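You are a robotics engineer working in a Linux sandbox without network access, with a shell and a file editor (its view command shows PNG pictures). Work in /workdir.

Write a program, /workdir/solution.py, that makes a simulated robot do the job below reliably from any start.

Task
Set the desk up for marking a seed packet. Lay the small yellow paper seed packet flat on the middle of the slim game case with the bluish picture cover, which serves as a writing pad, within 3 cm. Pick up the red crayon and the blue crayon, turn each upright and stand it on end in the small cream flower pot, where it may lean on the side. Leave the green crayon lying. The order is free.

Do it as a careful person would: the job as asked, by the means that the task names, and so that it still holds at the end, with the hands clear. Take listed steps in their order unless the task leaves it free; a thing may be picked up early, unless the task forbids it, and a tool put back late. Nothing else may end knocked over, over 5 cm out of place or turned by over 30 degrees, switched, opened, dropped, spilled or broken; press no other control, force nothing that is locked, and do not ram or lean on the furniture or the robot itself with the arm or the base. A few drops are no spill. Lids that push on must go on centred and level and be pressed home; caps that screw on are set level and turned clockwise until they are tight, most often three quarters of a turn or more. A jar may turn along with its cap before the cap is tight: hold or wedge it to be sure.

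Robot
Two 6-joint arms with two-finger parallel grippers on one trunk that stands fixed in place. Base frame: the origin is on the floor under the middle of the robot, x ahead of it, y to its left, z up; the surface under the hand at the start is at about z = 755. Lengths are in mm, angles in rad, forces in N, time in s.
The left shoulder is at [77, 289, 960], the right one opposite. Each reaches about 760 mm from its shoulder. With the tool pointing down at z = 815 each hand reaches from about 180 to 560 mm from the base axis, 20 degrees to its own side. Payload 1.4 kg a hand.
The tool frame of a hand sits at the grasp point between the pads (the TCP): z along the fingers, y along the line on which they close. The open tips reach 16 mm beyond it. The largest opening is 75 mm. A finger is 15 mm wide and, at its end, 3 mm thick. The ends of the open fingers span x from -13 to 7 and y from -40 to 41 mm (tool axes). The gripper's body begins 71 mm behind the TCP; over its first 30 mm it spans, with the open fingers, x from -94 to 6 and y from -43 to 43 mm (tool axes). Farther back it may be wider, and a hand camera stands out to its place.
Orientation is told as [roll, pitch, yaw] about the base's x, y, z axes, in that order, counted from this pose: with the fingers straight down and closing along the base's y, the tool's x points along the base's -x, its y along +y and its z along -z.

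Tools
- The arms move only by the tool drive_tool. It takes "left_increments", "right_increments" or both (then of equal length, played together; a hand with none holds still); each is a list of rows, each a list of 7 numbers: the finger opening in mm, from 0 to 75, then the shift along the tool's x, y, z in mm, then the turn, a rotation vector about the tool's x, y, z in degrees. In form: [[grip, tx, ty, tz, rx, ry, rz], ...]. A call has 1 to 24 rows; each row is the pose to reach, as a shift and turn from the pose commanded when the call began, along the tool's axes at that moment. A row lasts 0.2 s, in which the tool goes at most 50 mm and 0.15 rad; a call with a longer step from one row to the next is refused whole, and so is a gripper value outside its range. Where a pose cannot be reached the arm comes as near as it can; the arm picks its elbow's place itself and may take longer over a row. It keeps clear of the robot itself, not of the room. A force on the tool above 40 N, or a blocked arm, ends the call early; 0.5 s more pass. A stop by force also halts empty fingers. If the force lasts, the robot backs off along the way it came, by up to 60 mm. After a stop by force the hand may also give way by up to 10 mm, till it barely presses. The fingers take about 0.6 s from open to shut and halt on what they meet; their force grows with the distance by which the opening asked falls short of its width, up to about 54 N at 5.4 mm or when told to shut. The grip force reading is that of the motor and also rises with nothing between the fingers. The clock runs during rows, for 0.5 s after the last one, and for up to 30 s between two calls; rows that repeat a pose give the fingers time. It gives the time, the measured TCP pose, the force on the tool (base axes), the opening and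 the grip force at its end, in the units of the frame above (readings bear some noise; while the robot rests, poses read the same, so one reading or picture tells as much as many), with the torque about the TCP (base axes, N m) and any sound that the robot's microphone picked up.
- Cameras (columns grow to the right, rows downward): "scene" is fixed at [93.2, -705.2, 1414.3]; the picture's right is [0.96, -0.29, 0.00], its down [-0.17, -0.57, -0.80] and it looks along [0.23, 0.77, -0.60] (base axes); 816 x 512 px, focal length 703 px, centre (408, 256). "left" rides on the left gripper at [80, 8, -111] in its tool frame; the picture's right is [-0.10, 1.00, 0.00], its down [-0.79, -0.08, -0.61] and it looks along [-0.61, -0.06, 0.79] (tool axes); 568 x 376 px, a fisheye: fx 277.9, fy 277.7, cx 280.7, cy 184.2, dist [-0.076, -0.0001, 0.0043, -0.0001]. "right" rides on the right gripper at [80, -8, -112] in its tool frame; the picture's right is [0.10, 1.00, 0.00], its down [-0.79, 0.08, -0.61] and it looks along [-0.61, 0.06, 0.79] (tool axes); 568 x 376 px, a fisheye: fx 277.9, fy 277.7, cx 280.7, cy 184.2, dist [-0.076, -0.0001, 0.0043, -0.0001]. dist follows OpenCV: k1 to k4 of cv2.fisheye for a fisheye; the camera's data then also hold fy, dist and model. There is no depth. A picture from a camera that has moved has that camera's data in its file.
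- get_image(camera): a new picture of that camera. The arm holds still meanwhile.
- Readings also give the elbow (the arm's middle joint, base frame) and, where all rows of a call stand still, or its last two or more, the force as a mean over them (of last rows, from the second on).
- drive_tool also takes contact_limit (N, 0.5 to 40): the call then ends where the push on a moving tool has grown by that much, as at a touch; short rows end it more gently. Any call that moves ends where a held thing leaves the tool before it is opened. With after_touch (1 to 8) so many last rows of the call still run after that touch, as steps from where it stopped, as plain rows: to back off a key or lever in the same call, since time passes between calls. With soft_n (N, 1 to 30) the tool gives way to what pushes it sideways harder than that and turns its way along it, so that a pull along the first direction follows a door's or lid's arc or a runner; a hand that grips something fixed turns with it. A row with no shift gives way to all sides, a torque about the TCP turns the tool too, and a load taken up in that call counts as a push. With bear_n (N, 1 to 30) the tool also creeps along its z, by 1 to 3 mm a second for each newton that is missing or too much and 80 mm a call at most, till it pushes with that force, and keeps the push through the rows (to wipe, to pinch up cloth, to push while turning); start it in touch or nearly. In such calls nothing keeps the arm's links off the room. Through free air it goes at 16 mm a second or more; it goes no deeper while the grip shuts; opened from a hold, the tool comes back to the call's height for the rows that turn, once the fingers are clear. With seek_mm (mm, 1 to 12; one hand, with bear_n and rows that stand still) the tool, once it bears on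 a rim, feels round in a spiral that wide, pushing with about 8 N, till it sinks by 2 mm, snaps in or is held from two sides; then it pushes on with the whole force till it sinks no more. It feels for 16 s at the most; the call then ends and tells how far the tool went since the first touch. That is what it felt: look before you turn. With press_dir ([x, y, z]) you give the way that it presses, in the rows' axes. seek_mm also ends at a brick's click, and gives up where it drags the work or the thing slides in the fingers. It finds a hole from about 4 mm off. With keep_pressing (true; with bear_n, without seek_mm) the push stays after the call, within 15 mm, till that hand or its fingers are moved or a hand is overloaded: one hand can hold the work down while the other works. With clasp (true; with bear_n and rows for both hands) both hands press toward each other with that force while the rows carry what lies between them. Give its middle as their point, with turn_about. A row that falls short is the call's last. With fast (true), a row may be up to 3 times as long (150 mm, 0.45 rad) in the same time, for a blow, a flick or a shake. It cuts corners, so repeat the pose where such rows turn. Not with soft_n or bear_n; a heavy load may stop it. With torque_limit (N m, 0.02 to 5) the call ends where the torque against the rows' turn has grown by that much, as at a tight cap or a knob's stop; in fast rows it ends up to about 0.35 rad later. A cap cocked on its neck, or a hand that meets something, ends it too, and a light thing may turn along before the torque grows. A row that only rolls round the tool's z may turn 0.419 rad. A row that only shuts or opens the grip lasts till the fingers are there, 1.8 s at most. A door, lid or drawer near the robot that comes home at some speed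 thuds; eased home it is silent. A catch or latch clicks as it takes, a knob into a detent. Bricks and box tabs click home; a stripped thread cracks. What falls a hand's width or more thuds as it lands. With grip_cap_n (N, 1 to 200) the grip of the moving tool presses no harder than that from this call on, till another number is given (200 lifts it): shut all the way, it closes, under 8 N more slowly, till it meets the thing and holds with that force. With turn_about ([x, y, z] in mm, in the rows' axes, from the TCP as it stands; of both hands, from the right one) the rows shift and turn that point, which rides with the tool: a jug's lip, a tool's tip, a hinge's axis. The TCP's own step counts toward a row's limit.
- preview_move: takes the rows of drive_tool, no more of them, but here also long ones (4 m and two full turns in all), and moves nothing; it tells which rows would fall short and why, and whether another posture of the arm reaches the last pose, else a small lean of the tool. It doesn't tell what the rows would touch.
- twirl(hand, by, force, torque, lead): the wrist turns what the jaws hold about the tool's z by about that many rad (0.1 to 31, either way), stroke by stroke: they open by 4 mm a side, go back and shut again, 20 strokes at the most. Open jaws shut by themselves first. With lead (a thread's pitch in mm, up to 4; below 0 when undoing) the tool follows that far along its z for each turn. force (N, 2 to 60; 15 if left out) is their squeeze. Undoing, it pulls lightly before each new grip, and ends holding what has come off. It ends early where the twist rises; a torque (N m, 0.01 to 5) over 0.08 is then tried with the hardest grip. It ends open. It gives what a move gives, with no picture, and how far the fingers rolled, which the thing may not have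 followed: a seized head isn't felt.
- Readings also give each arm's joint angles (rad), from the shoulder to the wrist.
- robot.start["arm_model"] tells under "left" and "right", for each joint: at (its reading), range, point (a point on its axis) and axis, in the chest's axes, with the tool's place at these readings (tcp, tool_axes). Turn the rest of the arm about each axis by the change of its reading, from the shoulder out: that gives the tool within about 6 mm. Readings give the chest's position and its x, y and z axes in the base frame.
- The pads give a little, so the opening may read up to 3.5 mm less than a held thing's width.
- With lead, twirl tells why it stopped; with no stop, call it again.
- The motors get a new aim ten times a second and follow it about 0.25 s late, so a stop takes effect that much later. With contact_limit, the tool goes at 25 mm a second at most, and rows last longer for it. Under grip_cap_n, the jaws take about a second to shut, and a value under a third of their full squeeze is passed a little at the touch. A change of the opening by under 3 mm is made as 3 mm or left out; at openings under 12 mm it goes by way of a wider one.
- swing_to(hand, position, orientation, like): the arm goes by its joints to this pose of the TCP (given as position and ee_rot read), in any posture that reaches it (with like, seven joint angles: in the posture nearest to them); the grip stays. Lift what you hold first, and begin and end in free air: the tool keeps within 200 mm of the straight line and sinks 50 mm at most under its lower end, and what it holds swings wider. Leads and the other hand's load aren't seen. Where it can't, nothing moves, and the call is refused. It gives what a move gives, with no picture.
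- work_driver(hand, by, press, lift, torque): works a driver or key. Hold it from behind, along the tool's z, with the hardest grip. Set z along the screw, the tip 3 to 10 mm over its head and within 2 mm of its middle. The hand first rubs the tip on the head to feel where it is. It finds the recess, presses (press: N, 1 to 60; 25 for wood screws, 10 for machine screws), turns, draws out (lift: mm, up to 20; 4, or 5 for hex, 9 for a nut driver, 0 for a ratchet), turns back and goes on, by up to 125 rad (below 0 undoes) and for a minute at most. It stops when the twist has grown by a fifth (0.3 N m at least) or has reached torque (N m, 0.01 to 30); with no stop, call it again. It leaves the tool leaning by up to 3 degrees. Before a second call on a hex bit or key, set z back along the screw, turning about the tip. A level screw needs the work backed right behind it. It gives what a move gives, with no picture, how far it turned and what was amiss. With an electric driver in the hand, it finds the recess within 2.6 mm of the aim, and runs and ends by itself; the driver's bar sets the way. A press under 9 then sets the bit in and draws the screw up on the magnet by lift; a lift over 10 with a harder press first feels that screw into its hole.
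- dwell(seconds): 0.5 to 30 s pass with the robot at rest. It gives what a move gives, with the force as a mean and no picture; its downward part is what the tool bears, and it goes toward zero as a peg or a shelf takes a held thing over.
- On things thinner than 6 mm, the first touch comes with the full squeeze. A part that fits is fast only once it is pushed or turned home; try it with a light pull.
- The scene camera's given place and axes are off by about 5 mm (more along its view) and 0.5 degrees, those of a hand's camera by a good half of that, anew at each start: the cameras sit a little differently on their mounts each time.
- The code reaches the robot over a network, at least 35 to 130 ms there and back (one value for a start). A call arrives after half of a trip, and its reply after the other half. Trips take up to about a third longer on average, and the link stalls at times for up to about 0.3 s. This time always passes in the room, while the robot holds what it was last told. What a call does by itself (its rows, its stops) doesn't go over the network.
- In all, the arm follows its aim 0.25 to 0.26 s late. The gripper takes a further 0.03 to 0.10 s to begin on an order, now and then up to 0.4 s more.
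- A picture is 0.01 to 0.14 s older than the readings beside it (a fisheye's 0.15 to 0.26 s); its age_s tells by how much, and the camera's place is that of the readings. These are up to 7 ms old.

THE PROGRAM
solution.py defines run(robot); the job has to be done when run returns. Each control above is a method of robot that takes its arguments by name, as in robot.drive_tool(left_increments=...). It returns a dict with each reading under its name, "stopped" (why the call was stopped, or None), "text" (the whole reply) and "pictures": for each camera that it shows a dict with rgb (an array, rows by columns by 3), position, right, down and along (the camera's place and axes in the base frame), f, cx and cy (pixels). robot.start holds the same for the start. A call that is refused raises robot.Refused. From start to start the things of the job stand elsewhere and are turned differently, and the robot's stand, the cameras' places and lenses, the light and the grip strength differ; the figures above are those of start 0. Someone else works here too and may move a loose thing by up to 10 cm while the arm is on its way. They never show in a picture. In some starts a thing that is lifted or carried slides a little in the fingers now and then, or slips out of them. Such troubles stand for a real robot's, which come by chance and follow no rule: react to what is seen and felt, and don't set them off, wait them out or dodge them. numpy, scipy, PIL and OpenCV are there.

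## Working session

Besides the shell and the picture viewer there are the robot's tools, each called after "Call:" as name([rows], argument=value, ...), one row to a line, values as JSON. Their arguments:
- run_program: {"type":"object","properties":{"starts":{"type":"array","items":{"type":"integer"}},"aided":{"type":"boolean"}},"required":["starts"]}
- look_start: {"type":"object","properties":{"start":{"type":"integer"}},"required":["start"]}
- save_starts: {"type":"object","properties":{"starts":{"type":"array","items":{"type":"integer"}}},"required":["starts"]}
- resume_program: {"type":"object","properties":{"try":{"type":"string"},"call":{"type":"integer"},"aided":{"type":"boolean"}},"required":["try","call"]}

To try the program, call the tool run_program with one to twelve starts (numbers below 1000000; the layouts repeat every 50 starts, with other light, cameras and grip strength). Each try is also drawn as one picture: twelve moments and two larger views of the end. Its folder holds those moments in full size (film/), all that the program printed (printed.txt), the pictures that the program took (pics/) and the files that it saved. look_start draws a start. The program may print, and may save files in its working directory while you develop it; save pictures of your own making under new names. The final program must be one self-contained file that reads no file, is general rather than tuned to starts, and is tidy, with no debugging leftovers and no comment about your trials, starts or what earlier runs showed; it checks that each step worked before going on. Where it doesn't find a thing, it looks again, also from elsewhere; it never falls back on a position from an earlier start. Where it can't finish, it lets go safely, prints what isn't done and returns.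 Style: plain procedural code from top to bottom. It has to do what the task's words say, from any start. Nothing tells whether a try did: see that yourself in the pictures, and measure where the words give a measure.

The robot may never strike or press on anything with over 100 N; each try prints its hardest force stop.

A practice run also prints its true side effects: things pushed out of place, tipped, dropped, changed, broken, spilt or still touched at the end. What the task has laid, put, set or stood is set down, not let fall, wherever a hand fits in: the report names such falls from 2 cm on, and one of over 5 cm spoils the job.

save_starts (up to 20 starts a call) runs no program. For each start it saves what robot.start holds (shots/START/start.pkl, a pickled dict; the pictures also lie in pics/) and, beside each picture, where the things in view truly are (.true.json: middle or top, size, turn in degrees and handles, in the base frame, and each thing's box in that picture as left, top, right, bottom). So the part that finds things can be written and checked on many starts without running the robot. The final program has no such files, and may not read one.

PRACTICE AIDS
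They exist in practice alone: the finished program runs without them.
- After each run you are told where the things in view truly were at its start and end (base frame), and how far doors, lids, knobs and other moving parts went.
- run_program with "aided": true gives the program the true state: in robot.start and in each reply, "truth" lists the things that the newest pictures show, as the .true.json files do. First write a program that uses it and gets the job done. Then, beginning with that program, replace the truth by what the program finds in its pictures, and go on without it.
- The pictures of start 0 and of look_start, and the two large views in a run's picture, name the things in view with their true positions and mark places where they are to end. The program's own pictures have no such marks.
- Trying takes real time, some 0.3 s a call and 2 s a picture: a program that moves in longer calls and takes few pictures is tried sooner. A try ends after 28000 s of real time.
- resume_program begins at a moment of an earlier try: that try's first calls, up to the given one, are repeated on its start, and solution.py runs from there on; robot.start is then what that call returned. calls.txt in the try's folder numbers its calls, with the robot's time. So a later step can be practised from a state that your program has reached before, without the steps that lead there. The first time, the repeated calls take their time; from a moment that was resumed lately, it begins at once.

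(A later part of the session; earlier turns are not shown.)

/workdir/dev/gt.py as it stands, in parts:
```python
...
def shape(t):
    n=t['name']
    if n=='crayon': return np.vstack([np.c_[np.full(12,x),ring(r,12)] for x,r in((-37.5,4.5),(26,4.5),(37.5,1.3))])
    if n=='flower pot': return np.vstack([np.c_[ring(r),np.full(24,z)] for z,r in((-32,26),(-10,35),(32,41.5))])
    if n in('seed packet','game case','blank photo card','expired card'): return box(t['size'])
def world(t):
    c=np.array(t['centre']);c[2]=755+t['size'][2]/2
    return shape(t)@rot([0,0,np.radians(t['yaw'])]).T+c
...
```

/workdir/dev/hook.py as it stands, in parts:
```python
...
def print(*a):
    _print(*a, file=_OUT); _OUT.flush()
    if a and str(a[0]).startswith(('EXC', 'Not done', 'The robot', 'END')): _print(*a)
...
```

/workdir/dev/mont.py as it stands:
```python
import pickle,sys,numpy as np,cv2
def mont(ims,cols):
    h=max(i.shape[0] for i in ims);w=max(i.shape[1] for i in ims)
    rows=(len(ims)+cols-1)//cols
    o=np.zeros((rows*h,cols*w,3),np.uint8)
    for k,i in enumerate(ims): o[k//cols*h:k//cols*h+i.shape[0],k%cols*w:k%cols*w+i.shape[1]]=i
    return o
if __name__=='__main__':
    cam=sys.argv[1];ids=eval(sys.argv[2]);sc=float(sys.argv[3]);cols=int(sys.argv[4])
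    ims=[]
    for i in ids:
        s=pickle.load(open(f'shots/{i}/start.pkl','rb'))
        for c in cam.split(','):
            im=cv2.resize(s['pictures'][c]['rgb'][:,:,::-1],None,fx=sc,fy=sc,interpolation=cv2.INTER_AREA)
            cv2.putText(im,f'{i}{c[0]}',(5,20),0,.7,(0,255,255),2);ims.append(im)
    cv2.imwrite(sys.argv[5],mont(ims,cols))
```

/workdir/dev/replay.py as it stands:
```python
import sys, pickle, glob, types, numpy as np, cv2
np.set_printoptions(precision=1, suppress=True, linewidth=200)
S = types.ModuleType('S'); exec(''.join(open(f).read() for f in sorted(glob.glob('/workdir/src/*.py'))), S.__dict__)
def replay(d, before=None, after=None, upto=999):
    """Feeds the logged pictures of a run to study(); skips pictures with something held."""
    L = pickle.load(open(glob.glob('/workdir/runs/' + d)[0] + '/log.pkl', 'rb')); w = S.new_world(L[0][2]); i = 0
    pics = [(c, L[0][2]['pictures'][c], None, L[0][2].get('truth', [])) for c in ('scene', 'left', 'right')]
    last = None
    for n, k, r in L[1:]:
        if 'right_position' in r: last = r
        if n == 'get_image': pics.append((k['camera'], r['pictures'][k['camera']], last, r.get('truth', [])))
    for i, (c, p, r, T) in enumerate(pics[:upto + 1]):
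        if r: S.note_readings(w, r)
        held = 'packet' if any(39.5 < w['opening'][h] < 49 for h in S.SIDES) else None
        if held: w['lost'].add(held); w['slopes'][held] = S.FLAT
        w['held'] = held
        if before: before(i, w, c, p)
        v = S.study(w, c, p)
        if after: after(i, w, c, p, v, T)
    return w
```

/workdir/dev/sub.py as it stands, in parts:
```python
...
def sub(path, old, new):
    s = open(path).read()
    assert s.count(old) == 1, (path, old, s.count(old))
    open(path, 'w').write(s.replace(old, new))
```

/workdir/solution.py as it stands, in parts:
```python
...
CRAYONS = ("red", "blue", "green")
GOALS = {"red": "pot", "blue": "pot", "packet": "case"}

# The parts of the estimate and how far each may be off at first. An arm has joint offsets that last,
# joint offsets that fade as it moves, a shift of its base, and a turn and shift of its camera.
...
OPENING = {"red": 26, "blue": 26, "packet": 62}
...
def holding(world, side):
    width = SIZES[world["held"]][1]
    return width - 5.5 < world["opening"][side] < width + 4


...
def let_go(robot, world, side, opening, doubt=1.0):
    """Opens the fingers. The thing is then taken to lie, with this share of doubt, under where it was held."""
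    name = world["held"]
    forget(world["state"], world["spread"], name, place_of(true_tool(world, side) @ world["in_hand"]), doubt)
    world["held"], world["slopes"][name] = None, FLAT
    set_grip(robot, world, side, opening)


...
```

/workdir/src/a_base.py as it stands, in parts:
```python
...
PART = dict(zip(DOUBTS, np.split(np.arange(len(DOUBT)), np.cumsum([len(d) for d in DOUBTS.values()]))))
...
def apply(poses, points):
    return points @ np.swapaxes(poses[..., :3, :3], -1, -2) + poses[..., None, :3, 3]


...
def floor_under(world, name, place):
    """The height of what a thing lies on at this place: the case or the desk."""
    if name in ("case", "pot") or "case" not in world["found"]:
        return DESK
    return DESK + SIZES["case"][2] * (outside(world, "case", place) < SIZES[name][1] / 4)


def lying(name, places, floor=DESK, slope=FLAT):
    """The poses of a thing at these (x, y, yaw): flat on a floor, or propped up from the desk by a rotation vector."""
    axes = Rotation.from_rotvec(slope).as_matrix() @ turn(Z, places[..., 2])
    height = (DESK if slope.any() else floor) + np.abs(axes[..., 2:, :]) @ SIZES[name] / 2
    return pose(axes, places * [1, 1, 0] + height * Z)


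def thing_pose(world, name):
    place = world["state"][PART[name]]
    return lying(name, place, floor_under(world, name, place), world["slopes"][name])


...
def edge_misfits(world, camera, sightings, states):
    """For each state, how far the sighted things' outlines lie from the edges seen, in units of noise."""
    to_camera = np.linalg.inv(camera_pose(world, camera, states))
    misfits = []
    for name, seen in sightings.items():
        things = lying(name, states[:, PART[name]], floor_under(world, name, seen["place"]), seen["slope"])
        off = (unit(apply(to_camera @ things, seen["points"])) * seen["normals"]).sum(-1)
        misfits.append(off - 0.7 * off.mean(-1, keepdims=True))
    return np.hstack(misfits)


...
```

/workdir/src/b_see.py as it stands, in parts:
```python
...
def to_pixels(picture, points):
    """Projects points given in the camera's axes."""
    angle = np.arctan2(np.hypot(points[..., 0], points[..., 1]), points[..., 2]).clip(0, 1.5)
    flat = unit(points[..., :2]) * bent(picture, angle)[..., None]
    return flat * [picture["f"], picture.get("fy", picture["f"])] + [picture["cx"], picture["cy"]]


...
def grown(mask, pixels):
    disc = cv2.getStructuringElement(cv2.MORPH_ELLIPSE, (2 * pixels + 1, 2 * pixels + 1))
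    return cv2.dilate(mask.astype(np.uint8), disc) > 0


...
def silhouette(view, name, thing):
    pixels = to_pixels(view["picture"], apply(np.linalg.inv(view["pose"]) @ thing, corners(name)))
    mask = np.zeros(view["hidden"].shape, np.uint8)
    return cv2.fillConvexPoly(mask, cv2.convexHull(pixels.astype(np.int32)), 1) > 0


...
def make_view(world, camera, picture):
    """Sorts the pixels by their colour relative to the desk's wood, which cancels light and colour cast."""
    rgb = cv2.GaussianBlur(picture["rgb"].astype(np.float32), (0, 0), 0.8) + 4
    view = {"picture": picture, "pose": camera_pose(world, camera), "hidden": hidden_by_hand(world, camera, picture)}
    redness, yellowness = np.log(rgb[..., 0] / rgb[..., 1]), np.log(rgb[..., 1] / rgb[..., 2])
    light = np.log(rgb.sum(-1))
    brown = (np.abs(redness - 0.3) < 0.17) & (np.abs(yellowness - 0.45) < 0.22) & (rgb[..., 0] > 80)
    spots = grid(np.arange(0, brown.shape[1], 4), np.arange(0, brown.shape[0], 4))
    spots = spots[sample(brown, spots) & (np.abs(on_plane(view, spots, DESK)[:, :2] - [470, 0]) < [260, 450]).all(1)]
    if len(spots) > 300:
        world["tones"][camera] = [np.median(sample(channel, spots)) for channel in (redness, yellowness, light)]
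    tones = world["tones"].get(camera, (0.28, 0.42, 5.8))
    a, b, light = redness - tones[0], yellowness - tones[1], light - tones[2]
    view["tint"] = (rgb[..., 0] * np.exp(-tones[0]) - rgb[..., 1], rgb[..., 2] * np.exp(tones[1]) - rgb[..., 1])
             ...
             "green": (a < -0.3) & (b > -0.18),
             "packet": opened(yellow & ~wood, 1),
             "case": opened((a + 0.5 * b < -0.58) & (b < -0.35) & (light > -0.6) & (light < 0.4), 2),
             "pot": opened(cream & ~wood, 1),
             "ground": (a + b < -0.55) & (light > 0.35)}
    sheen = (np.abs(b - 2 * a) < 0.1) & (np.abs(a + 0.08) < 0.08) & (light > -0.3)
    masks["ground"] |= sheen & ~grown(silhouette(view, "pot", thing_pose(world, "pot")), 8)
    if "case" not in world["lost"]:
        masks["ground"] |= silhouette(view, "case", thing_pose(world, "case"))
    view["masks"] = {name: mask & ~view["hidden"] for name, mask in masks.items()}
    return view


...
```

```bash
cd /workdir; cat src/e_task.py; cat dev/t_blue.py; cat dev/sub.py
```

```text
# ---------------------------------------------------------------- the job

def let_go(robot, world, side, opening, doubt=1.0):
    """Opens the fingers. The thing is then taken to lie, with this share of doubt, under where it was held."""
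    name = world["held"]
    forget(world["state"], world["spread"], name, place_of(true_tool(world, side) @ world["in_hand"]), doubt)
    world["held"], world["slopes"][name] = None, FLAT
    set_grip(robot, world, side, opening)


def see_again(robot, world, side, name):
    """Makes sure where a thing under the hand lies. Tells whether it is still in that hand's view."""
    if name in look(robot, world, side)["seen"]:
        return True
    find(robot, world, name)
    return False


def come_over(robot, world, name, side, grasp, opening):
    """Brings the hand over a thing. Returns the tool's pose for the grasp, or None if a new plan is needed."""
    make_room(robot, world, side)
    world["grip"][side] = opening
    planned = thing_pose(world, name) @ grasp
    arrived = travel(robot, world, side, reach(world, side, shifted(planned, HOVER * Z))[0])
    for _ in range(3):
        if not arrived or not see_again(robot, world, side, name):
            world["failed"].append((side, planned))
            return None
        tool = thing_pose(world, name) @ grasp
        if not near_to(planned, tool, 25, 0.2):
            return None
        if np.linalg.norm((true_tool(world, side) - tool)[:2, 3]) < 12:
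            break
        move(robot, world, side, shifted(tool, HOVER * Z), rest=1)
    return tool


def close_on(robot, world, name, side, grasp):
    """Lowers the open fingers around a thing and shuts them. Tells whether they hold it.

    On a slope the lower finger rises off the desk as it closes, so it is set down again when nearly there.
    """
    tool = approach(robot, world, side, thing_pose(world, name) @ grasp, (28, 19, 13, 9), name)
    if tool is None or touch_down(robot, world, side, tool, 8) > 18:
        return False
    if abs(step_between(tool, true_tool(world, side))[0][1]) > 7:
        return False
    if is_propped(world, name):
        set_grip(robot, world, side, SIZES[name][1] + 5, SQUEEZE[name])
        touch_down(robot, world, side, tool, 4)
    for _ in range(3):
        if world["opening"][side] > SIZES[name][1] + 1:
            set_grip(robot, world, side, 0, SQUEEZE[name])
    along = (np.linalg.inv(thing_pose(world, name)) @ true_tool(world, side))[0, 3] - grasp[0, 3]
    world["held"], world["in_hand"] = name, np.linalg.inv(shifted(grasp, along * X))
    world["taken_at"] = true_tool(world, side)
    return holding(world, side)


def pick_up(robot, world, name, side, grasp):
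    """Takes a lying thing and lifts it. Tells whether it is in the fingers."""
    tool = come_over(robot, world, name, side, grasp, OPENING[name])
    if tool is None:
        return False
    if close_on(robot, world, name, side, grasp):
        rise(robot, world, side, world["taken_at"][2, 3] + LIFT)
        if holding(world, side):
            measure_in_hand(world, look(robot, world, side))
            return True
    if world["held"]:
        let_go(robot, world, side, OPENING[name])
    world["failed"].append((side, tool))
    rise(robot, world, side, tool[2, 3] + HOVER)
    see_again(robot, world, side, name)
    return False


def slide_out(robot, world, side, press, shift):
    """Slides the packet under the fingertips to where the open hand fits around it."""
    tool = come_over(robot, world, "packet", side, press, OPENING["packet"])
    if tool is None:
        return
    set_grip(robot, world, side, 4)
    if approach(robot, world, side, tool, (28, 16, 9), "packet") is not None:
        touch_down(robot, world, side, tool, 8)
        end = shifted(true_tool(world, side), shift)
        move(robot, world, side, end, pace=6.0, rest=1, **bearing_down(world, side, 2.5))
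    rise(robot, world, side, tool[2, 3] + HOVER)
    set_grip(robot, world, side, OPENING["packet"])
    world["lost"].add("packet")
    see_again(robot, world, side, "packet")


def lay_down(robot, world, side, tool, onto=None):
    """Sets the held thing down under the hand and lets go. Tells whether it did."""
    name = world["held"]
    tool = approach(robot, world, side, tool, (18, 11), onto)
    if tool is None or touch_down(robot, world, side, tool, 12) > 18:
        return False
    let_go(robot, world, side, OPENING[name], doubt=0.15)
    rise(robot, world, side, tool[2, 3] + HOVER + 10)
    see_again(robot, world, side, name)
    return True


def stand_in_pot(robot, world, side, tool):
    """Lowers the held crayon till it stands in the pot, lets go and draws the fingers back. Tells whether it did."""
    name = world["held"]
    tool = approach(robot, world, side, tool, (POT_HOVER - 14, 50, 25, 10), "pot")
    if tool is None or touch_down(robot, world, side, tool, 7) > 20:
        return False
    let_go(robot, world, side, 22)
    world["lost"].add(name)
    move(robot, world, side, true_tool(world, side) @ pose(place=[-10, 0, -45]), pace=8.0)
    rise(robot, world, side, true_tool(world, side)[2, 3] + 40)
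    return True


def lay_aside(robot, world, side):
    """Lays the held thing on a free spot from which it is easier to take to its goal, or else back."""
    name = world["held"]
    costs, tools = spot_costs(world, side, name, np.linalg.inv(world["in_hand"])[None], handy_spots(world, name))
    choices = [tools[0, costs.argmin()]] if np.isfinite(costs).any() else []
    for tool in [*choices, world["taken_at"]]:
        if holding(world, side) and travel(robot, world, side, reach(world, side, shifted(tool, LIFT * Z))[0]):
            look(robot, world, side)
            if lay_down(robot, world, side, tool):
                return


def best_goal(world, side):
    """The tool's pose for letting the held thing go at its goal, or None."""
    costs, tools = goal_costs(world, side, world["held"], np.linalg.inv(world["in_hand"])[None])
    costs = costs[0] + 0.5 * np.linalg.norm(reach(world, side, tools[0])[0] - world["joints"][side], axis=1)
    return tools[0, costs.argmin()] if np.isfinite(costs.min()) else None


def confirm_goal(robot, world, side, confirmed):
    """Looks at the held thing and at its goal. Tells whether the goal's place is known well enough.

    For the wide case the scene camera will do; the narrow pot has to be seen from the hand.
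    """
    goal = GOALS[world["held"]]
    from_afar = goal in look(robot, world, "scene")["seen"] and goal == "case"
    view = look(robot, world, side)
    measure_in_hand(world, view)
    if goal in view["seen"] or ((confirmed or from_afar) and not is_gone(world, view, goal)):
        return True
    view = look_at(robot, world, side, thing_pose(world, goal)[:3, 3])
    return goal in view["seen"] or find(robot, world, goal, side)


def carry_to_goal(robot, world, side):
    """Takes the held thing over its goal, makes sure where that is, and sets it down. Tells whether it did."""
    goal, confirmed = GOALS[world["held"]], False
    look(robot, world, "scene")
    for _ in range(8):
        tool = best_goal(world, side)
        if tool is None or goal in world["lost"] or not holding(world, side):
            return False
        over = shifted(tool, (POT_HOVER if goal == "pot" else LIFT) * Z)
        if confirmed and near_to(true_tool(world, side), over, 25, 0.35):
            if stand_in_pot(robot, world, side, tool) if goal == "pot" else lay_down(robot, world, side, tool, goal):
                return True
            rise(robot, world, side, over[2, 3])
        elif not travel(robot, world, side, reach(world, side, over)[0]):
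            world["failed"].append((side, tool))
        if not holding(world, side):
            return False
        confirmed = confirm_goal(robot, world, side, confirmed)
    return False


def free_hand(robot, world, side):
    """Ends a hold that has gone wrong. What is still in the fingers is lowered till it rests."""
    name = world["held"]
    if name:
        for _ in range(4):
            if holding(world, side):
                touch_down(robot, world, side, true_tool(world, side), 24)
        let_go(robot, world, side, OPENING[name])
        world["lost"].add(name)
        rise(robot, world, side, true_tool(world, side)[2, 3] + HOVER)


def check_pot(robot, world, side):
    """Looks into the pot. Only a crayon that shows there counts as standing in it."""
    shown = set()
    for tilts in (STEEP, SLANTED, STEEP):
        view = look_at(robot, world, side, thing_pose(world, "pot")[:3, 3], tilts=tilts)
        shown |= view["in_pot"]
        if shown >= world["lost"] & {"red", "blue"}:
            break
        if "pot" not in view["seen"]:
            find(robot, world, "pot")
    world["potted"] = {name: toward for name, toward in world["potted"].items() if name in shown}


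def check_case(robot, world, side):
    """Looks whether the packet lies on the middle of the case."""
    seen = look_at(robot, world, side, thing_pose(world, "case")[:3, 3])["seen"]
    both = all(name in seen or find(robot, world, name) for name in ("case", "packet"))
    offset = np.linalg.norm((thing_pose(world, "packet") - thing_pose(world, "case"))[:2, 3])
    world["laid"] = both and offset < 20


def put_away(robot, world, name):
    """One go at bringing a thing to its goal, or to a handier spot first."""
    if not all(thing not in world["lost"] or find(robot, world, thing) for thing in (GOALS[name], name)):
        return
    cost, side, grasp, direct = plan_pick(world, name)
    if name == "packet" and is_cramped(world, cost):
        slide_cost, *slide = plan_slide(world)
        if slide_cost < cost - 2:
            slide_out(robot, world, *slide)
            return
    if np.isinf(cost):
        world["lost"].add(name)
        return
    if not pick_up(robot, world, name, side, grasp):
        return
    if direct and carry_to_goal(robot, world, side):
        (check_case if name == "packet" else check_pot)(robot, world, side)
    elif holding(world, side):
        lay_aside(robot, world, side)
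    free_hand(robot, world, side)


def left_to_do(world):
    return [name for name in GOALS if not (world["laid"] if name == "packet" else name in world["potted"])]


def do_job(robot, world):
    for camera in ("scene", *SIDES):
        study(world, camera, robot.start["pictures"][camera])
    for side in SIDES:
        park(robot, world, side)
    look(robot, world, "scene")
    while left_to_do(world):
        name = min(left_to_do(world), key=world["tries"].get)
        if world["tries"][name] == MOST_TRIES:
            return
        world["tries"][name] += 1
        put_away(robot, world, name)
        if not left_to_do(world):
            other = "pot" if name == "packet" else "case"
            (check_pot if other == "pot" else check_case)(robot, world, nearer_arm(world["state"][PART[other]]))


def run(robot):
    world = new_world(robot.start)
    do_job(robot, world)
    for side in SIDES:
        park(robot, world, side)
    for name in left_to_do(world):
        print("Not done:", "the seed packet isn't on the middle of the game case." if name == "packet"
              else f"the {name} crayon doesn't stand in the flower pot.")
from replay import *
from mont import mont
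d, ids = sys.argv[1], eval(sys.argv[2]); L = pickle.load(open('/workdir/runs/' + d + '/log.pkl', 'rb')); O = []
def after(i, w, c, p, v, T):
    if i in ids:
        o = p['rgb'][:, :, ::-1].copy(); m = o.copy(); m[v['masks']['bluish']] = (0, 200, 200); m[v['masks']['blue']] = (255, 0, 255)
        u = S.to_pixels(p, S.apply(np.linalg.inv(v['pose']), np.array([eval(sys.argv[3])], float)))[0].astype(int)
        x, y = np.clip(u[0] - 90, 0, o.shape[1] - 180), np.clip(u[1] - 65, 0, o.shape[0] - 130)
        O.extend([cv2.resize(a[y:y + 130, x:x + 180], (432, 312), interpolation=cv2.INTER_CUBIC) for a in (o, m)])
replay(d, None, after, max(ids))
cv2.imwrite('/tmp/a.png', mont(O, 4))
A, B, C, D, E = ['/workdir/src/' + n for n in ('a_base.py', 'b_see.py', 'c_plan.py', 'd_move.py', 'e_task.py')]
def sub(path, old, new):
    s = open(path).read()
    assert s.count(old) == 1, (path, old, s.count(old))
    open(path, 'w').write(s.replace(old, new))
```

```bash
cd /workdir; cat src/*.py > solution.py; python3 -m py_compile solution.py && echo ok; cd dev; timeout 500 python3 t_blue.py 025_start94 "[25,26,27,31]" "[556,-30,773]" | tail -5
```

```text
ok
```

```bash
cd /workdir; sed -n 318,345p src/a_base.py; sed -n 1,55p src/b_see.py; cat dev/replay.py; cat dev/drop.py
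```

```text
    while cost > 30:
        options = [(used, new | {name}) if used[name]["sure"] and name not in new
                   else ({other: used[other] for other in used if other != name}, new) for name in used]
        results = [fuse(world, camera, *option) for option in options]
        best = np.argmin([result[0] for result in results])
        (used, new), (cost, state, spread) = options[best], results[best]
    for name in set(used) & set(CRAYONS):
        votes = used[name]["tip_vote"] + (0 if name in new else world["tip_votes"][name])
        state[PART[name][2]] += np.pi * (votes < 0)
        world["tip_votes"][name] = min(abs(votes), 20)
    world["state"], world["spread"] = state, (spread + spread.T) / 2
    world["slopes"].update({name: seen["slope"] for name, seen in used.items()})
    world["found"] |= set(used)
    world["lost"] -= set(used)
    return set(used)


# ---------------------------------------------------------------- seeing

def bent(picture, angle):
    """The distance from the picture's centre, in focal lengths, of a ray at this angle to the axis."""
    if "dist" not in picture:
        return np.tan(np.minimum(angle, 1.5))
    return angle * np.polyval([*picture["dist"][::-1], 1], angle ** 2)


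def to_pixels(picture, points):
    """Projects points given in the camera's axes."""
    angle = np.arctan2(np.hypot(points[..., 0], points[..., 1]), points[..., 2]).clip(0, 1.5)
    flat = unit(points[..., :2]) * bent(picture, angle)[..., None]
    return flat * [picture["f"], picture.get("fy", picture["f"])] + [picture["cx"], picture["cy"]]


def to_rays(picture, pixels):
    flat = (pixels - [picture["cx"], picture["cy"]]) / [picture["f"], picture.get("fy", picture["f"])]
    angles = np.linspace(0, 1.5, 600)
    angle = np.interp(np.linalg.norm(flat, axis=-1), bent(picture, angles), angles)[..., None]
    return np.concatenate([unit(flat) * np.sin(angle), np.cos(angle)], -1)


def on_plane(view, pixels, height):
    """Where the pixels' rays meet the level plane at this height."""
    rays, eye = to_rays(view["picture"], pixels) @ view["pose"][:3, :3].T, view["pose"][:3, 3]
    return eye + rays * ((height - eye[2]) / np.minimum(rays[:, 2:], -1e-3))


def sample(image, pixels, order=0):
    return ndimage.map_coordinates(image, [pixels[..., 1], pixels[..., 0]], order=order)


def grown(mask, pixels):
    disc = cv2.getStructuringElement(cv2.MORPH_ELLIPSE, (2 * pixels + 1, 2 * pixels + 1))
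    return cv2.dilate(mask.astype(np.uint8), disc) > 0


def opened(mask, pixels):
    return grown(~grown(~mask, pixels), pixels)


def closed(mask, pixels):
    return ~grown(~grown(mask, pixels), pixels)


def silhouette(view, name, thing):
    pixels = to_pixels(view["picture"], apply(np.linalg.inv(view["pose"]) @ thing, corners(name)))
    mask = np.zeros(view["hidden"].shape, np.uint8)
    return cv2.fillConvexPoly(mask, cv2.convexHull(pixels.astype(np.int32)), 1) > 0


def hidden_by_hand(world, camera, picture):
    """The pixels that show the camera's own gripper or lie outside the lens's circle."""
import sys, pickle, glob, types, numpy as np, cv2
np.set_printoptions(precision=1, suppress=True, linewidth=200)
S = types.ModuleType('S'); exec(''.join(open(f).read() for f in sorted(glob.glob('/workdir/src/*.py'))), S.__dict__)
def replay(d, before=None, after=None, upto=999):
    """Feeds the logged pictures of a run to study(); skips pictures with something held."""
    L = pickle.load(open(glob.glob('/workdir/runs/' + d)[0] + '/log.pkl', 'rb')); w = S.new_world(L[0][2]); i = 0
    pics = [(c, L[0][2]['pictures'][c], None, L[0][2].get('truth', [])) for c in ('scene', 'left', 'right')]
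    last = None
    for n, k, r in L[1:]:
        if 'right_position' in r: last = r
        if n == 'get_image': pics.append((k['camera'], r['pictures'][k['camera']], last, r.get('truth', [])))
    for i, (c, p, r, T) in enumerate(pics[:upto + 1]):
        if r: S.note_readings(w, r)
        held = 'packet' if any(39.5 < w['opening'][h] < 49 for h in S.SIDES) else None
        if held: w['lost'].add(held); w['slopes'][held] = S.FLAT
        w['held'] = held
        if before: before(i, w, c, p)
        v = S.study(w, c, p)
        if after: after(i, w, c, p, v, T)
    return w

# ======== practice only: drops a thing on the case's edge, several times, to try the recovery
WHAT = __WHAT__
_carry, _left, _ST = carry_to_goal, left_to_do, {'due': False}
def left_to_do(world):
    return [n for n in _left(world) if n == _ST['name']]
def carry_to_goal(robot, world, side):
    if not _ST['due']:
        return _carry(robot, world, side)
    name, rng = world['held'], _ST['rng']
    case = thing_pose(world, 'case'); field = distance_field(world, ('case', name))
    for _ in range(3000):
        p = rng.uniform([-140, -110, 0], [140, 110, 0]); q = apply(case, p[None])[0]
        if not __LO__ < outside(world, 'case', q) < __HI__ or q[0] > case[0, 3] + 30: continue
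        thing = pose(turn(Z, rng.uniform(0, 6.3)), [q[0], q[1], DESK + 36])
        if gap_to_things(field, np.array([q[0], q[1], DESK])) < 55: continue
        tool = thing @ np.linalg.inv(world['in_hand'])
        if pose_costs(world, side, tool[None], OPENING[name], field, HOVER)[0] < 1.5: break
    else:
        print('DEV no drop spot'); _ST['due'] = False; return _carry(robot, world, side)
    _ST['due'] = False
    travel(robot, world, side, reach(world, side, tool)[0])
    print('DEV inject drop', name, 'outside', round(float(outside(world, 'case', q))))
    world['grip'][side] = OPENING[name]; send_rows(robot, world, side, np.zeros((2, 6)))
    move(robot, world, side, shifted(true_tool(world, side), 30 * Z))
    return False
def do_job(robot, world):
    for camera in ("scene", *SIDES):
        study(world, camera, robot.start["pictures"][camera])
    for side in SIDES:
        park(robot, world, side)
    look(robot, world, "scene")
    _ST['rng'] = np.random.default_rng(int(abs(world['state'][0]) * 1e7))
    for name in WHAT:
        _ST.update(name=name, due=True); world['laid'] = False; world['tries'][name] = 0
        while left_to_do(world) and world['tries'][name] < MOST_TRIES:
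            world['tries'][name] += 1
            put_away(robot, world, name)
        print('DEV result', name, 'FAILED' if left_to_do(world) else 'ok', world['tries'][name])
```

View /tmp/a.png

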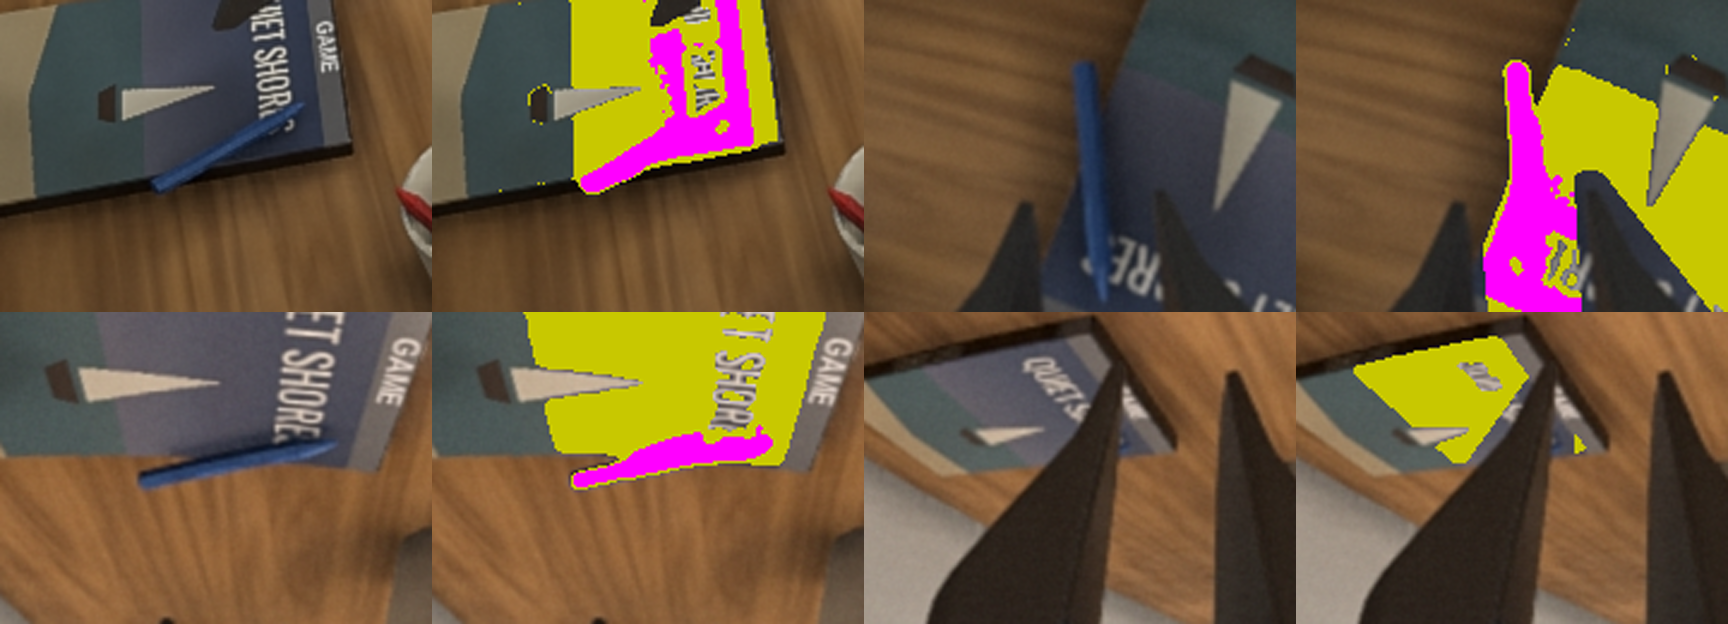

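```bash
cd /workdir/dev; cat > t_blue2.py <<'EOF'
from replay import *
from mont import mont
d, ids = sys.argv[1], eval(sys.argv[2]); O = []
def after(i, w, c, p, v, T):
    if i in ids:
        rgb = cv2.GaussianBlur(p["rgb"].astype(np.float32), (0, 0), 0.8) + 4
        t = w['tones'].get(c, (0.28, .42, 5.8))
        a, b = np.log(rgb[..., 0] / rgb[..., 1]) - t[0], np.log(rgb[..., 1] / rgb[..., 2]) - t[1]
        s = a + 0.8 * b
        o = p['rgb'][:, :, ::-1].copy(); m = o.copy()
        for th, col in ((-0.9, (0, 200, 200)), (-1.05, (0, 200, 0)), (-1.2, (255, 0, 255)), (-1.35, (0, 0, 255)), (-1.5, (255, 255, 255))):
            m[(s < th) & (b < -0.6)] = col
        u = S.to_pixels(p, S.apply(np.linalg.inv(v['pose']), np.array([eval(sys.argv[3])], float)))[0].astype(int)
        x, y = np.clip(u[0] - 90, 0, o.shape[1] - 180), np.clip(u[1] - 65, 0, o.shape[0] - 130)
        O.extend([cv2.resize(k[y:y + 130, x:x + 180], (324, 234), interpolation=cv2.INTER_NEAREST) for k in (o, m)])
replay(d, None, after, max(ids))
cv2.imwrite('/tmp/a.png', mont(O, 4))
EOF
timeout 500 python3 t_blue2.py 025_start94 "[25,26,27,28,29,30]" "[556,-30,773]" | tail -5
```

```text
(no output)
```

View /tmp/a.png

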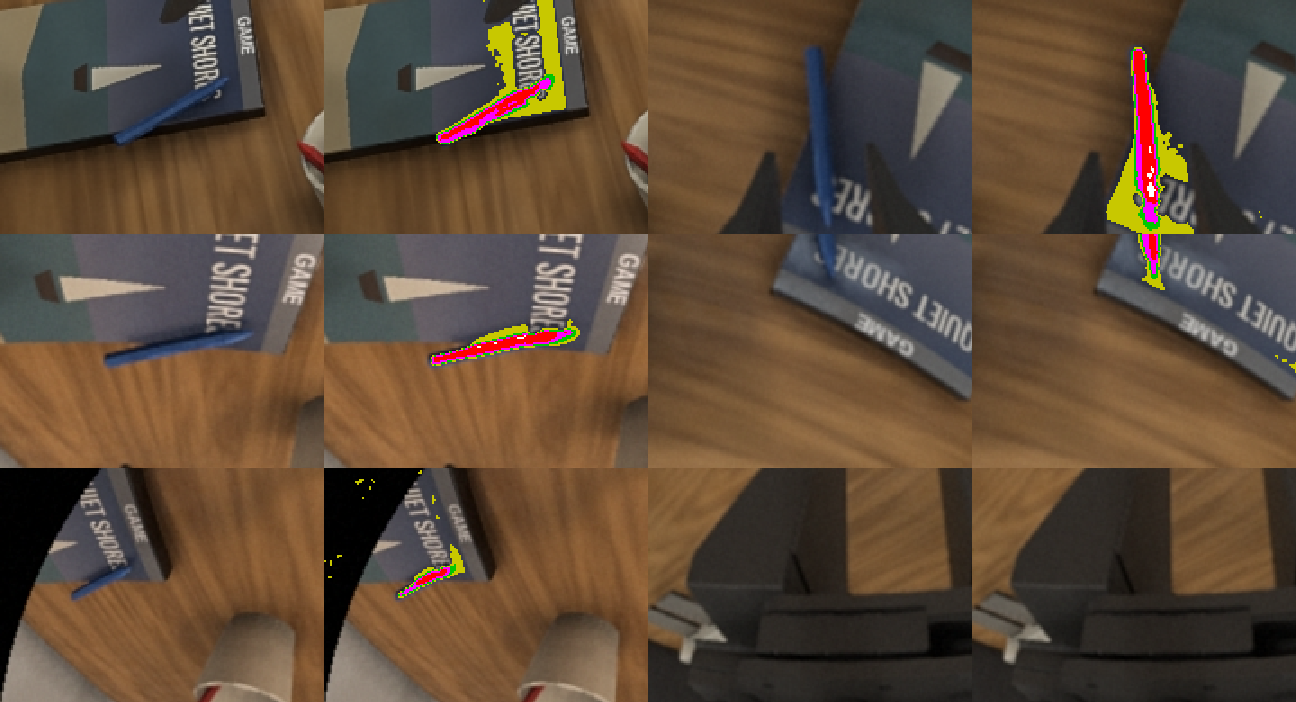

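```bash
cd /workdir/dev; cat > e1.py <<'EOF'
from sub import *
sub(B, '''        masks["ground"] |= silhouette(view, "case", thing_pose(world, "case"))
''', '''        cover = silhouette(view, "case", thing_pose(world, "case"))
        masks["ground"] |= cover
        for name in ("blue", "bluish"):
            masks[name] &= ~grown(cover, 6) | (a + 0.8 * b < -1.1)
''')
sub(B, '''    """Sorts the pixels by their colour relative to the desk's wood, which cancels light and colour cast."""
''', '''    """Sorts the pixels by their colour relative to the desk's wood, which cancels light and colour cast.

    On the case's bluish cover only a deep blue counts as the crayon's.
    """
''')
EOF
python3 e1.py
cat > t_blue3.py <<'EOF'
from replay import *
d, ids = sys.argv[1], eval(sys.argv[2])
def before(i, w, c, p):
    if i == ids[0]: w['lost'].add('blue')
def after(i, w, c, p, v, T):
    if i in ids: print(i, c, sorted(v['seen']), S.thing_pose(w, 'blue')[:3, 3], np.degrees(w['state'][S.PART['blue']][2]).round(), [ (t.get('name'), t.get('middle'), t.get('turn')) for t in T if 'blue' in t.get('name','')])
replay(d, before, after, max(ids))
EOF
timeout 500 python3 t_blue3.py 025_start94 "list(range(24,40))"
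```

```text
24 left ['case', 'green', 'pot'] [322.4  78.9 759.5] 261.0 []
25 scene ['blue', 'case', 'green', 'packet', 'pot'] [554.1 -34.2 773.5] -159.0 []
26 left ['blue', 'case', 'green', 'pot'] [554.6 -34.1 773.5] -160.0 []
27 right ['blue', 'case', 'green', 'pot'] [557.3 -12.  759.5] -160.0 []
28 left ['case', 'green', 'packet', 'pot'] [557.1 -12.2 759.5] -160.0 []
29 right ['blue', 'case', 'green', 'pot'] [573.8 -11.6 759.5] -161.0 []
30 left ['green', 'packet'] [574.  -11.8 759.5] -161.0 []
31 right ['case', 'green', 'packet'] [574.3 -11.7 759.5] -161.0 []
32 right ['blue', 'case', 'packet'] [572.  -15.4 759.5] -161.0 []
33 right ['blue', 'case', 'pot'] [561.6 -15.9 759.5] -161.0 []
34 left ['case', 'green', 'pot'] [561.6 -15.8 759.5] -161.0 []
35 left ['case', 'green', 'pot'] [561.7 -15.7 759.5] -161.0 []
36 left ['case', 'green', 'pot'] [561.7 -15.7 759.5] -161.0 []
37 scene ['blue', 'case', 'green', 'packet', 'pot'] [553.2 -34.5 773.5] -159.0 []
38 scene ['blue', 'case', 'green', 'packet', 'pot'] [553.2 -34.5 773.5] -159.0 []
39 left ['green', 'packet'] [553.2 -34.6 773.5] -159.0 []
```

```bash
cd /workdir/dev; cat > e2.py <<'EOF'
from sub import *
sub(A, '''        things = lying(name, states[:, PART[name]], floor_under(world, name, seen["place"]), seen["slope"])
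''', '''        places = states[:, PART[name]]
        things = lying(name, places, floor_under(world, name, places[0]), seen["slope"])
''')
EOF
python3 e2.py
timeout 500 python3 t_blue3.py 025_start94 "list(range(24,40))"; ls /workdir/runs | tail -30; cat ev3.py; cat brief.sh
```

```text
24 left ['case', 'green', 'pot'] [322.4  78.9 759.5] 261.0 []
25 scene ['blue', 'case', 'green', 'packet', 'pot'] [554.1 -34.2 773.5] -159.0 []
26 left ['blue', 'case', 'green', 'pot'] [554.6 -34.1 773.5] -160.0 []
27 right ['blue', 'case', 'green', 'pot'] [554.2 -34.1 773.5] -160.0 []
28 left ['blue', 'case', 'green', 'packet', 'pot'] [554.  -34.2 773.5] -160.0 []
29 right ['blue', 'case', 'green', 'pot'] [553.8 -33.8 773.5] -160.0 []
30 left ['green', 'packet'] [553.9 -34.  773.5] -160.0 []
31 right ['case', 'green', 'packet'] [553.8 -34.  773.5] -160.0 []
32 right ['blue', 'case', 'packet'] [553.6 -34.  773.5] -160.0 []
33 right ['blue', 'case', 'pot'] [553.3 -34.1 773.5] -160.0 []
34 left ['blue', 'case', 'green', 'pot'] [553.4 -34.2 773.5] -160.0 []
35 left ['blue', 'case', 'green', 'pot'] [553.6 -34.4 773.5] -160.0 []
36 left ['blue', 'case', 'green', 'pot'] [553.8 -34.6 773.5] -160.0 []
37 scene ['blue', 'case', 'green', 'packet', 'pot'] [553.8 -34.8 773.5] -160.0 []
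38 scene ['blue', 'case', 'green', 'packet', 'pot'] [553.7 -34.9 773.5] -160.0 []
39 left ['green', 'packet'] [553.7 -34.9 773.5] -160.0 []
019_start40
020_start41
020_start42
020_start43
020_start44
020_start45
020_start46
020_start47
020_start48
020_start49
021_start91
021_start92
021_start94
021_start98
022_start91
022_start92
022_start94
023_start91
023_start92
023_start94
023_start98
024_start91
024_start92
024_start94
024_start98
025_start92
025_start94
025_start96
025_start98
025_start99
import sys, glob, re
for d in sorted(glob.glob('/workdir/runs/' + sys.argv[1] + '*')):
    print('==', d[-11:], end=''); on = False
    for l in open(d + '/log.txt'):
        l = l.replace('np.float64', '').strip()
        if l.startswith('DEV inject'): on = True; want = l.split()[3]; n = 0; print('\nDROP', want, l.split()[-1], end='')
        elif not on: continue
        elif l.startswith('DEV result'): on = False; print(' =>', *l.split()[3:], end='')
        elif l.startswith('TRUTH ' + ('seed' if want == 'packet' else 'crayon')) and n < 1: n += 1; print('', re.sub(r'\.0\b| (?=-?\d+\.0[,)])', '', l[l.find('('):]), end='')
        elif l.startswith('DEV plan'): print(' |' + l.split()[3][0] + l.split()[-1] + ('' if 'True' in l else 'via'), end='')
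        elif l.startswith('DEV slide'): print(' SLIDE', end='')
        elif l.startswith(('DEV touch', 'DEV pot', 'DEV lay')): print('', l.split()[1] + l.split()[3], end='')
        elif 'STOP' in l: print(' STOP', l[l.find('STOP') + 5:][:25], end='')
        elif '<find' in l: print(' f', end='')
        elif 'EXC' in l: print(' EXC', end='')
    print()
for d in runs/$1*; do echo "== $d"; grep -E "DEV|SHORT|STOP|SOUND|<find|EXC|refused|Not done|cost -?[0-9]+ \{" $d/log.txt | grep -v "pic [012]\]" | sed 's/np.float64//g; s/np\.//g; s/  */ /g' | cut -c1-${2:-150} | awk '/^DEV (touch|lay|pot|slide)/{sub(/^DEV /,"");sub(/above /,"");sub(/aside /,"/");printf " | %s",$0;next}{sub(/^DEV plan /,"");printf "\n%s",$0}END{print ""}' | grep -v '^$'; done
```

```bash
cd /workdir/dev; cat > e3.py <<'EOF'
from sub import *
sub(A, '''GOALS = {"red": "pot", "blue": "pot", "packet": "case"}
''', '''GOALS = {"red": "pot", "blue": "pot", "packet": "case"}
LABELS = {"red": "red crayon", "blue": "blue crayon", "packet": "seed packet"}
''')
sub(E, '''    if world["held"]:
        let_go(robot, world, side, OPENING[name])
''', '''    if world["held"]:
        print(f"The grasp on the {LABELS[name]} didn't hold.")
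        let_go(robot, world, side, OPENING[name])
''')
sub(E, '''    if name:
        for _ in range(4):
''', '''    if name:
        print(f"The {LABELS[name]}", "is set down short of its place." if holding(world, side) else "left the fingers.")
        for _ in range(4):
''')
sub(E, '''        print("Not done:", "the seed packet isn't on the middle of the game case." if name == "packet"
              else f"the {name} crayon doesn't stand in the flower pot.")
''', '''        print(f"Not done: the {LABELS[name]}",
              "isn't on the middle of the game case." if name == "packet" else "doesn't stand in the flower pot.")
''')
EOF
python3 e3.py; cd ..; awk 'length>120{print FILENAME": "FNR}' src/*.py; sh dev/build_drop.sh "['red','blue']" -45 -8; python3 -m py_compile solution.py && echo ok; cat dev/build_drop.sh
```

```text
1428 solution.py
ok
cd /workdir; (cat src/*.py dev/hook.py; sed "s/__WHAT__/$1/; s/__LO__/$2/; s/__HI__/$3/" dev/drop.py) > solution.py; python3 -m py_compile solution.py && wc -l solution.py
```

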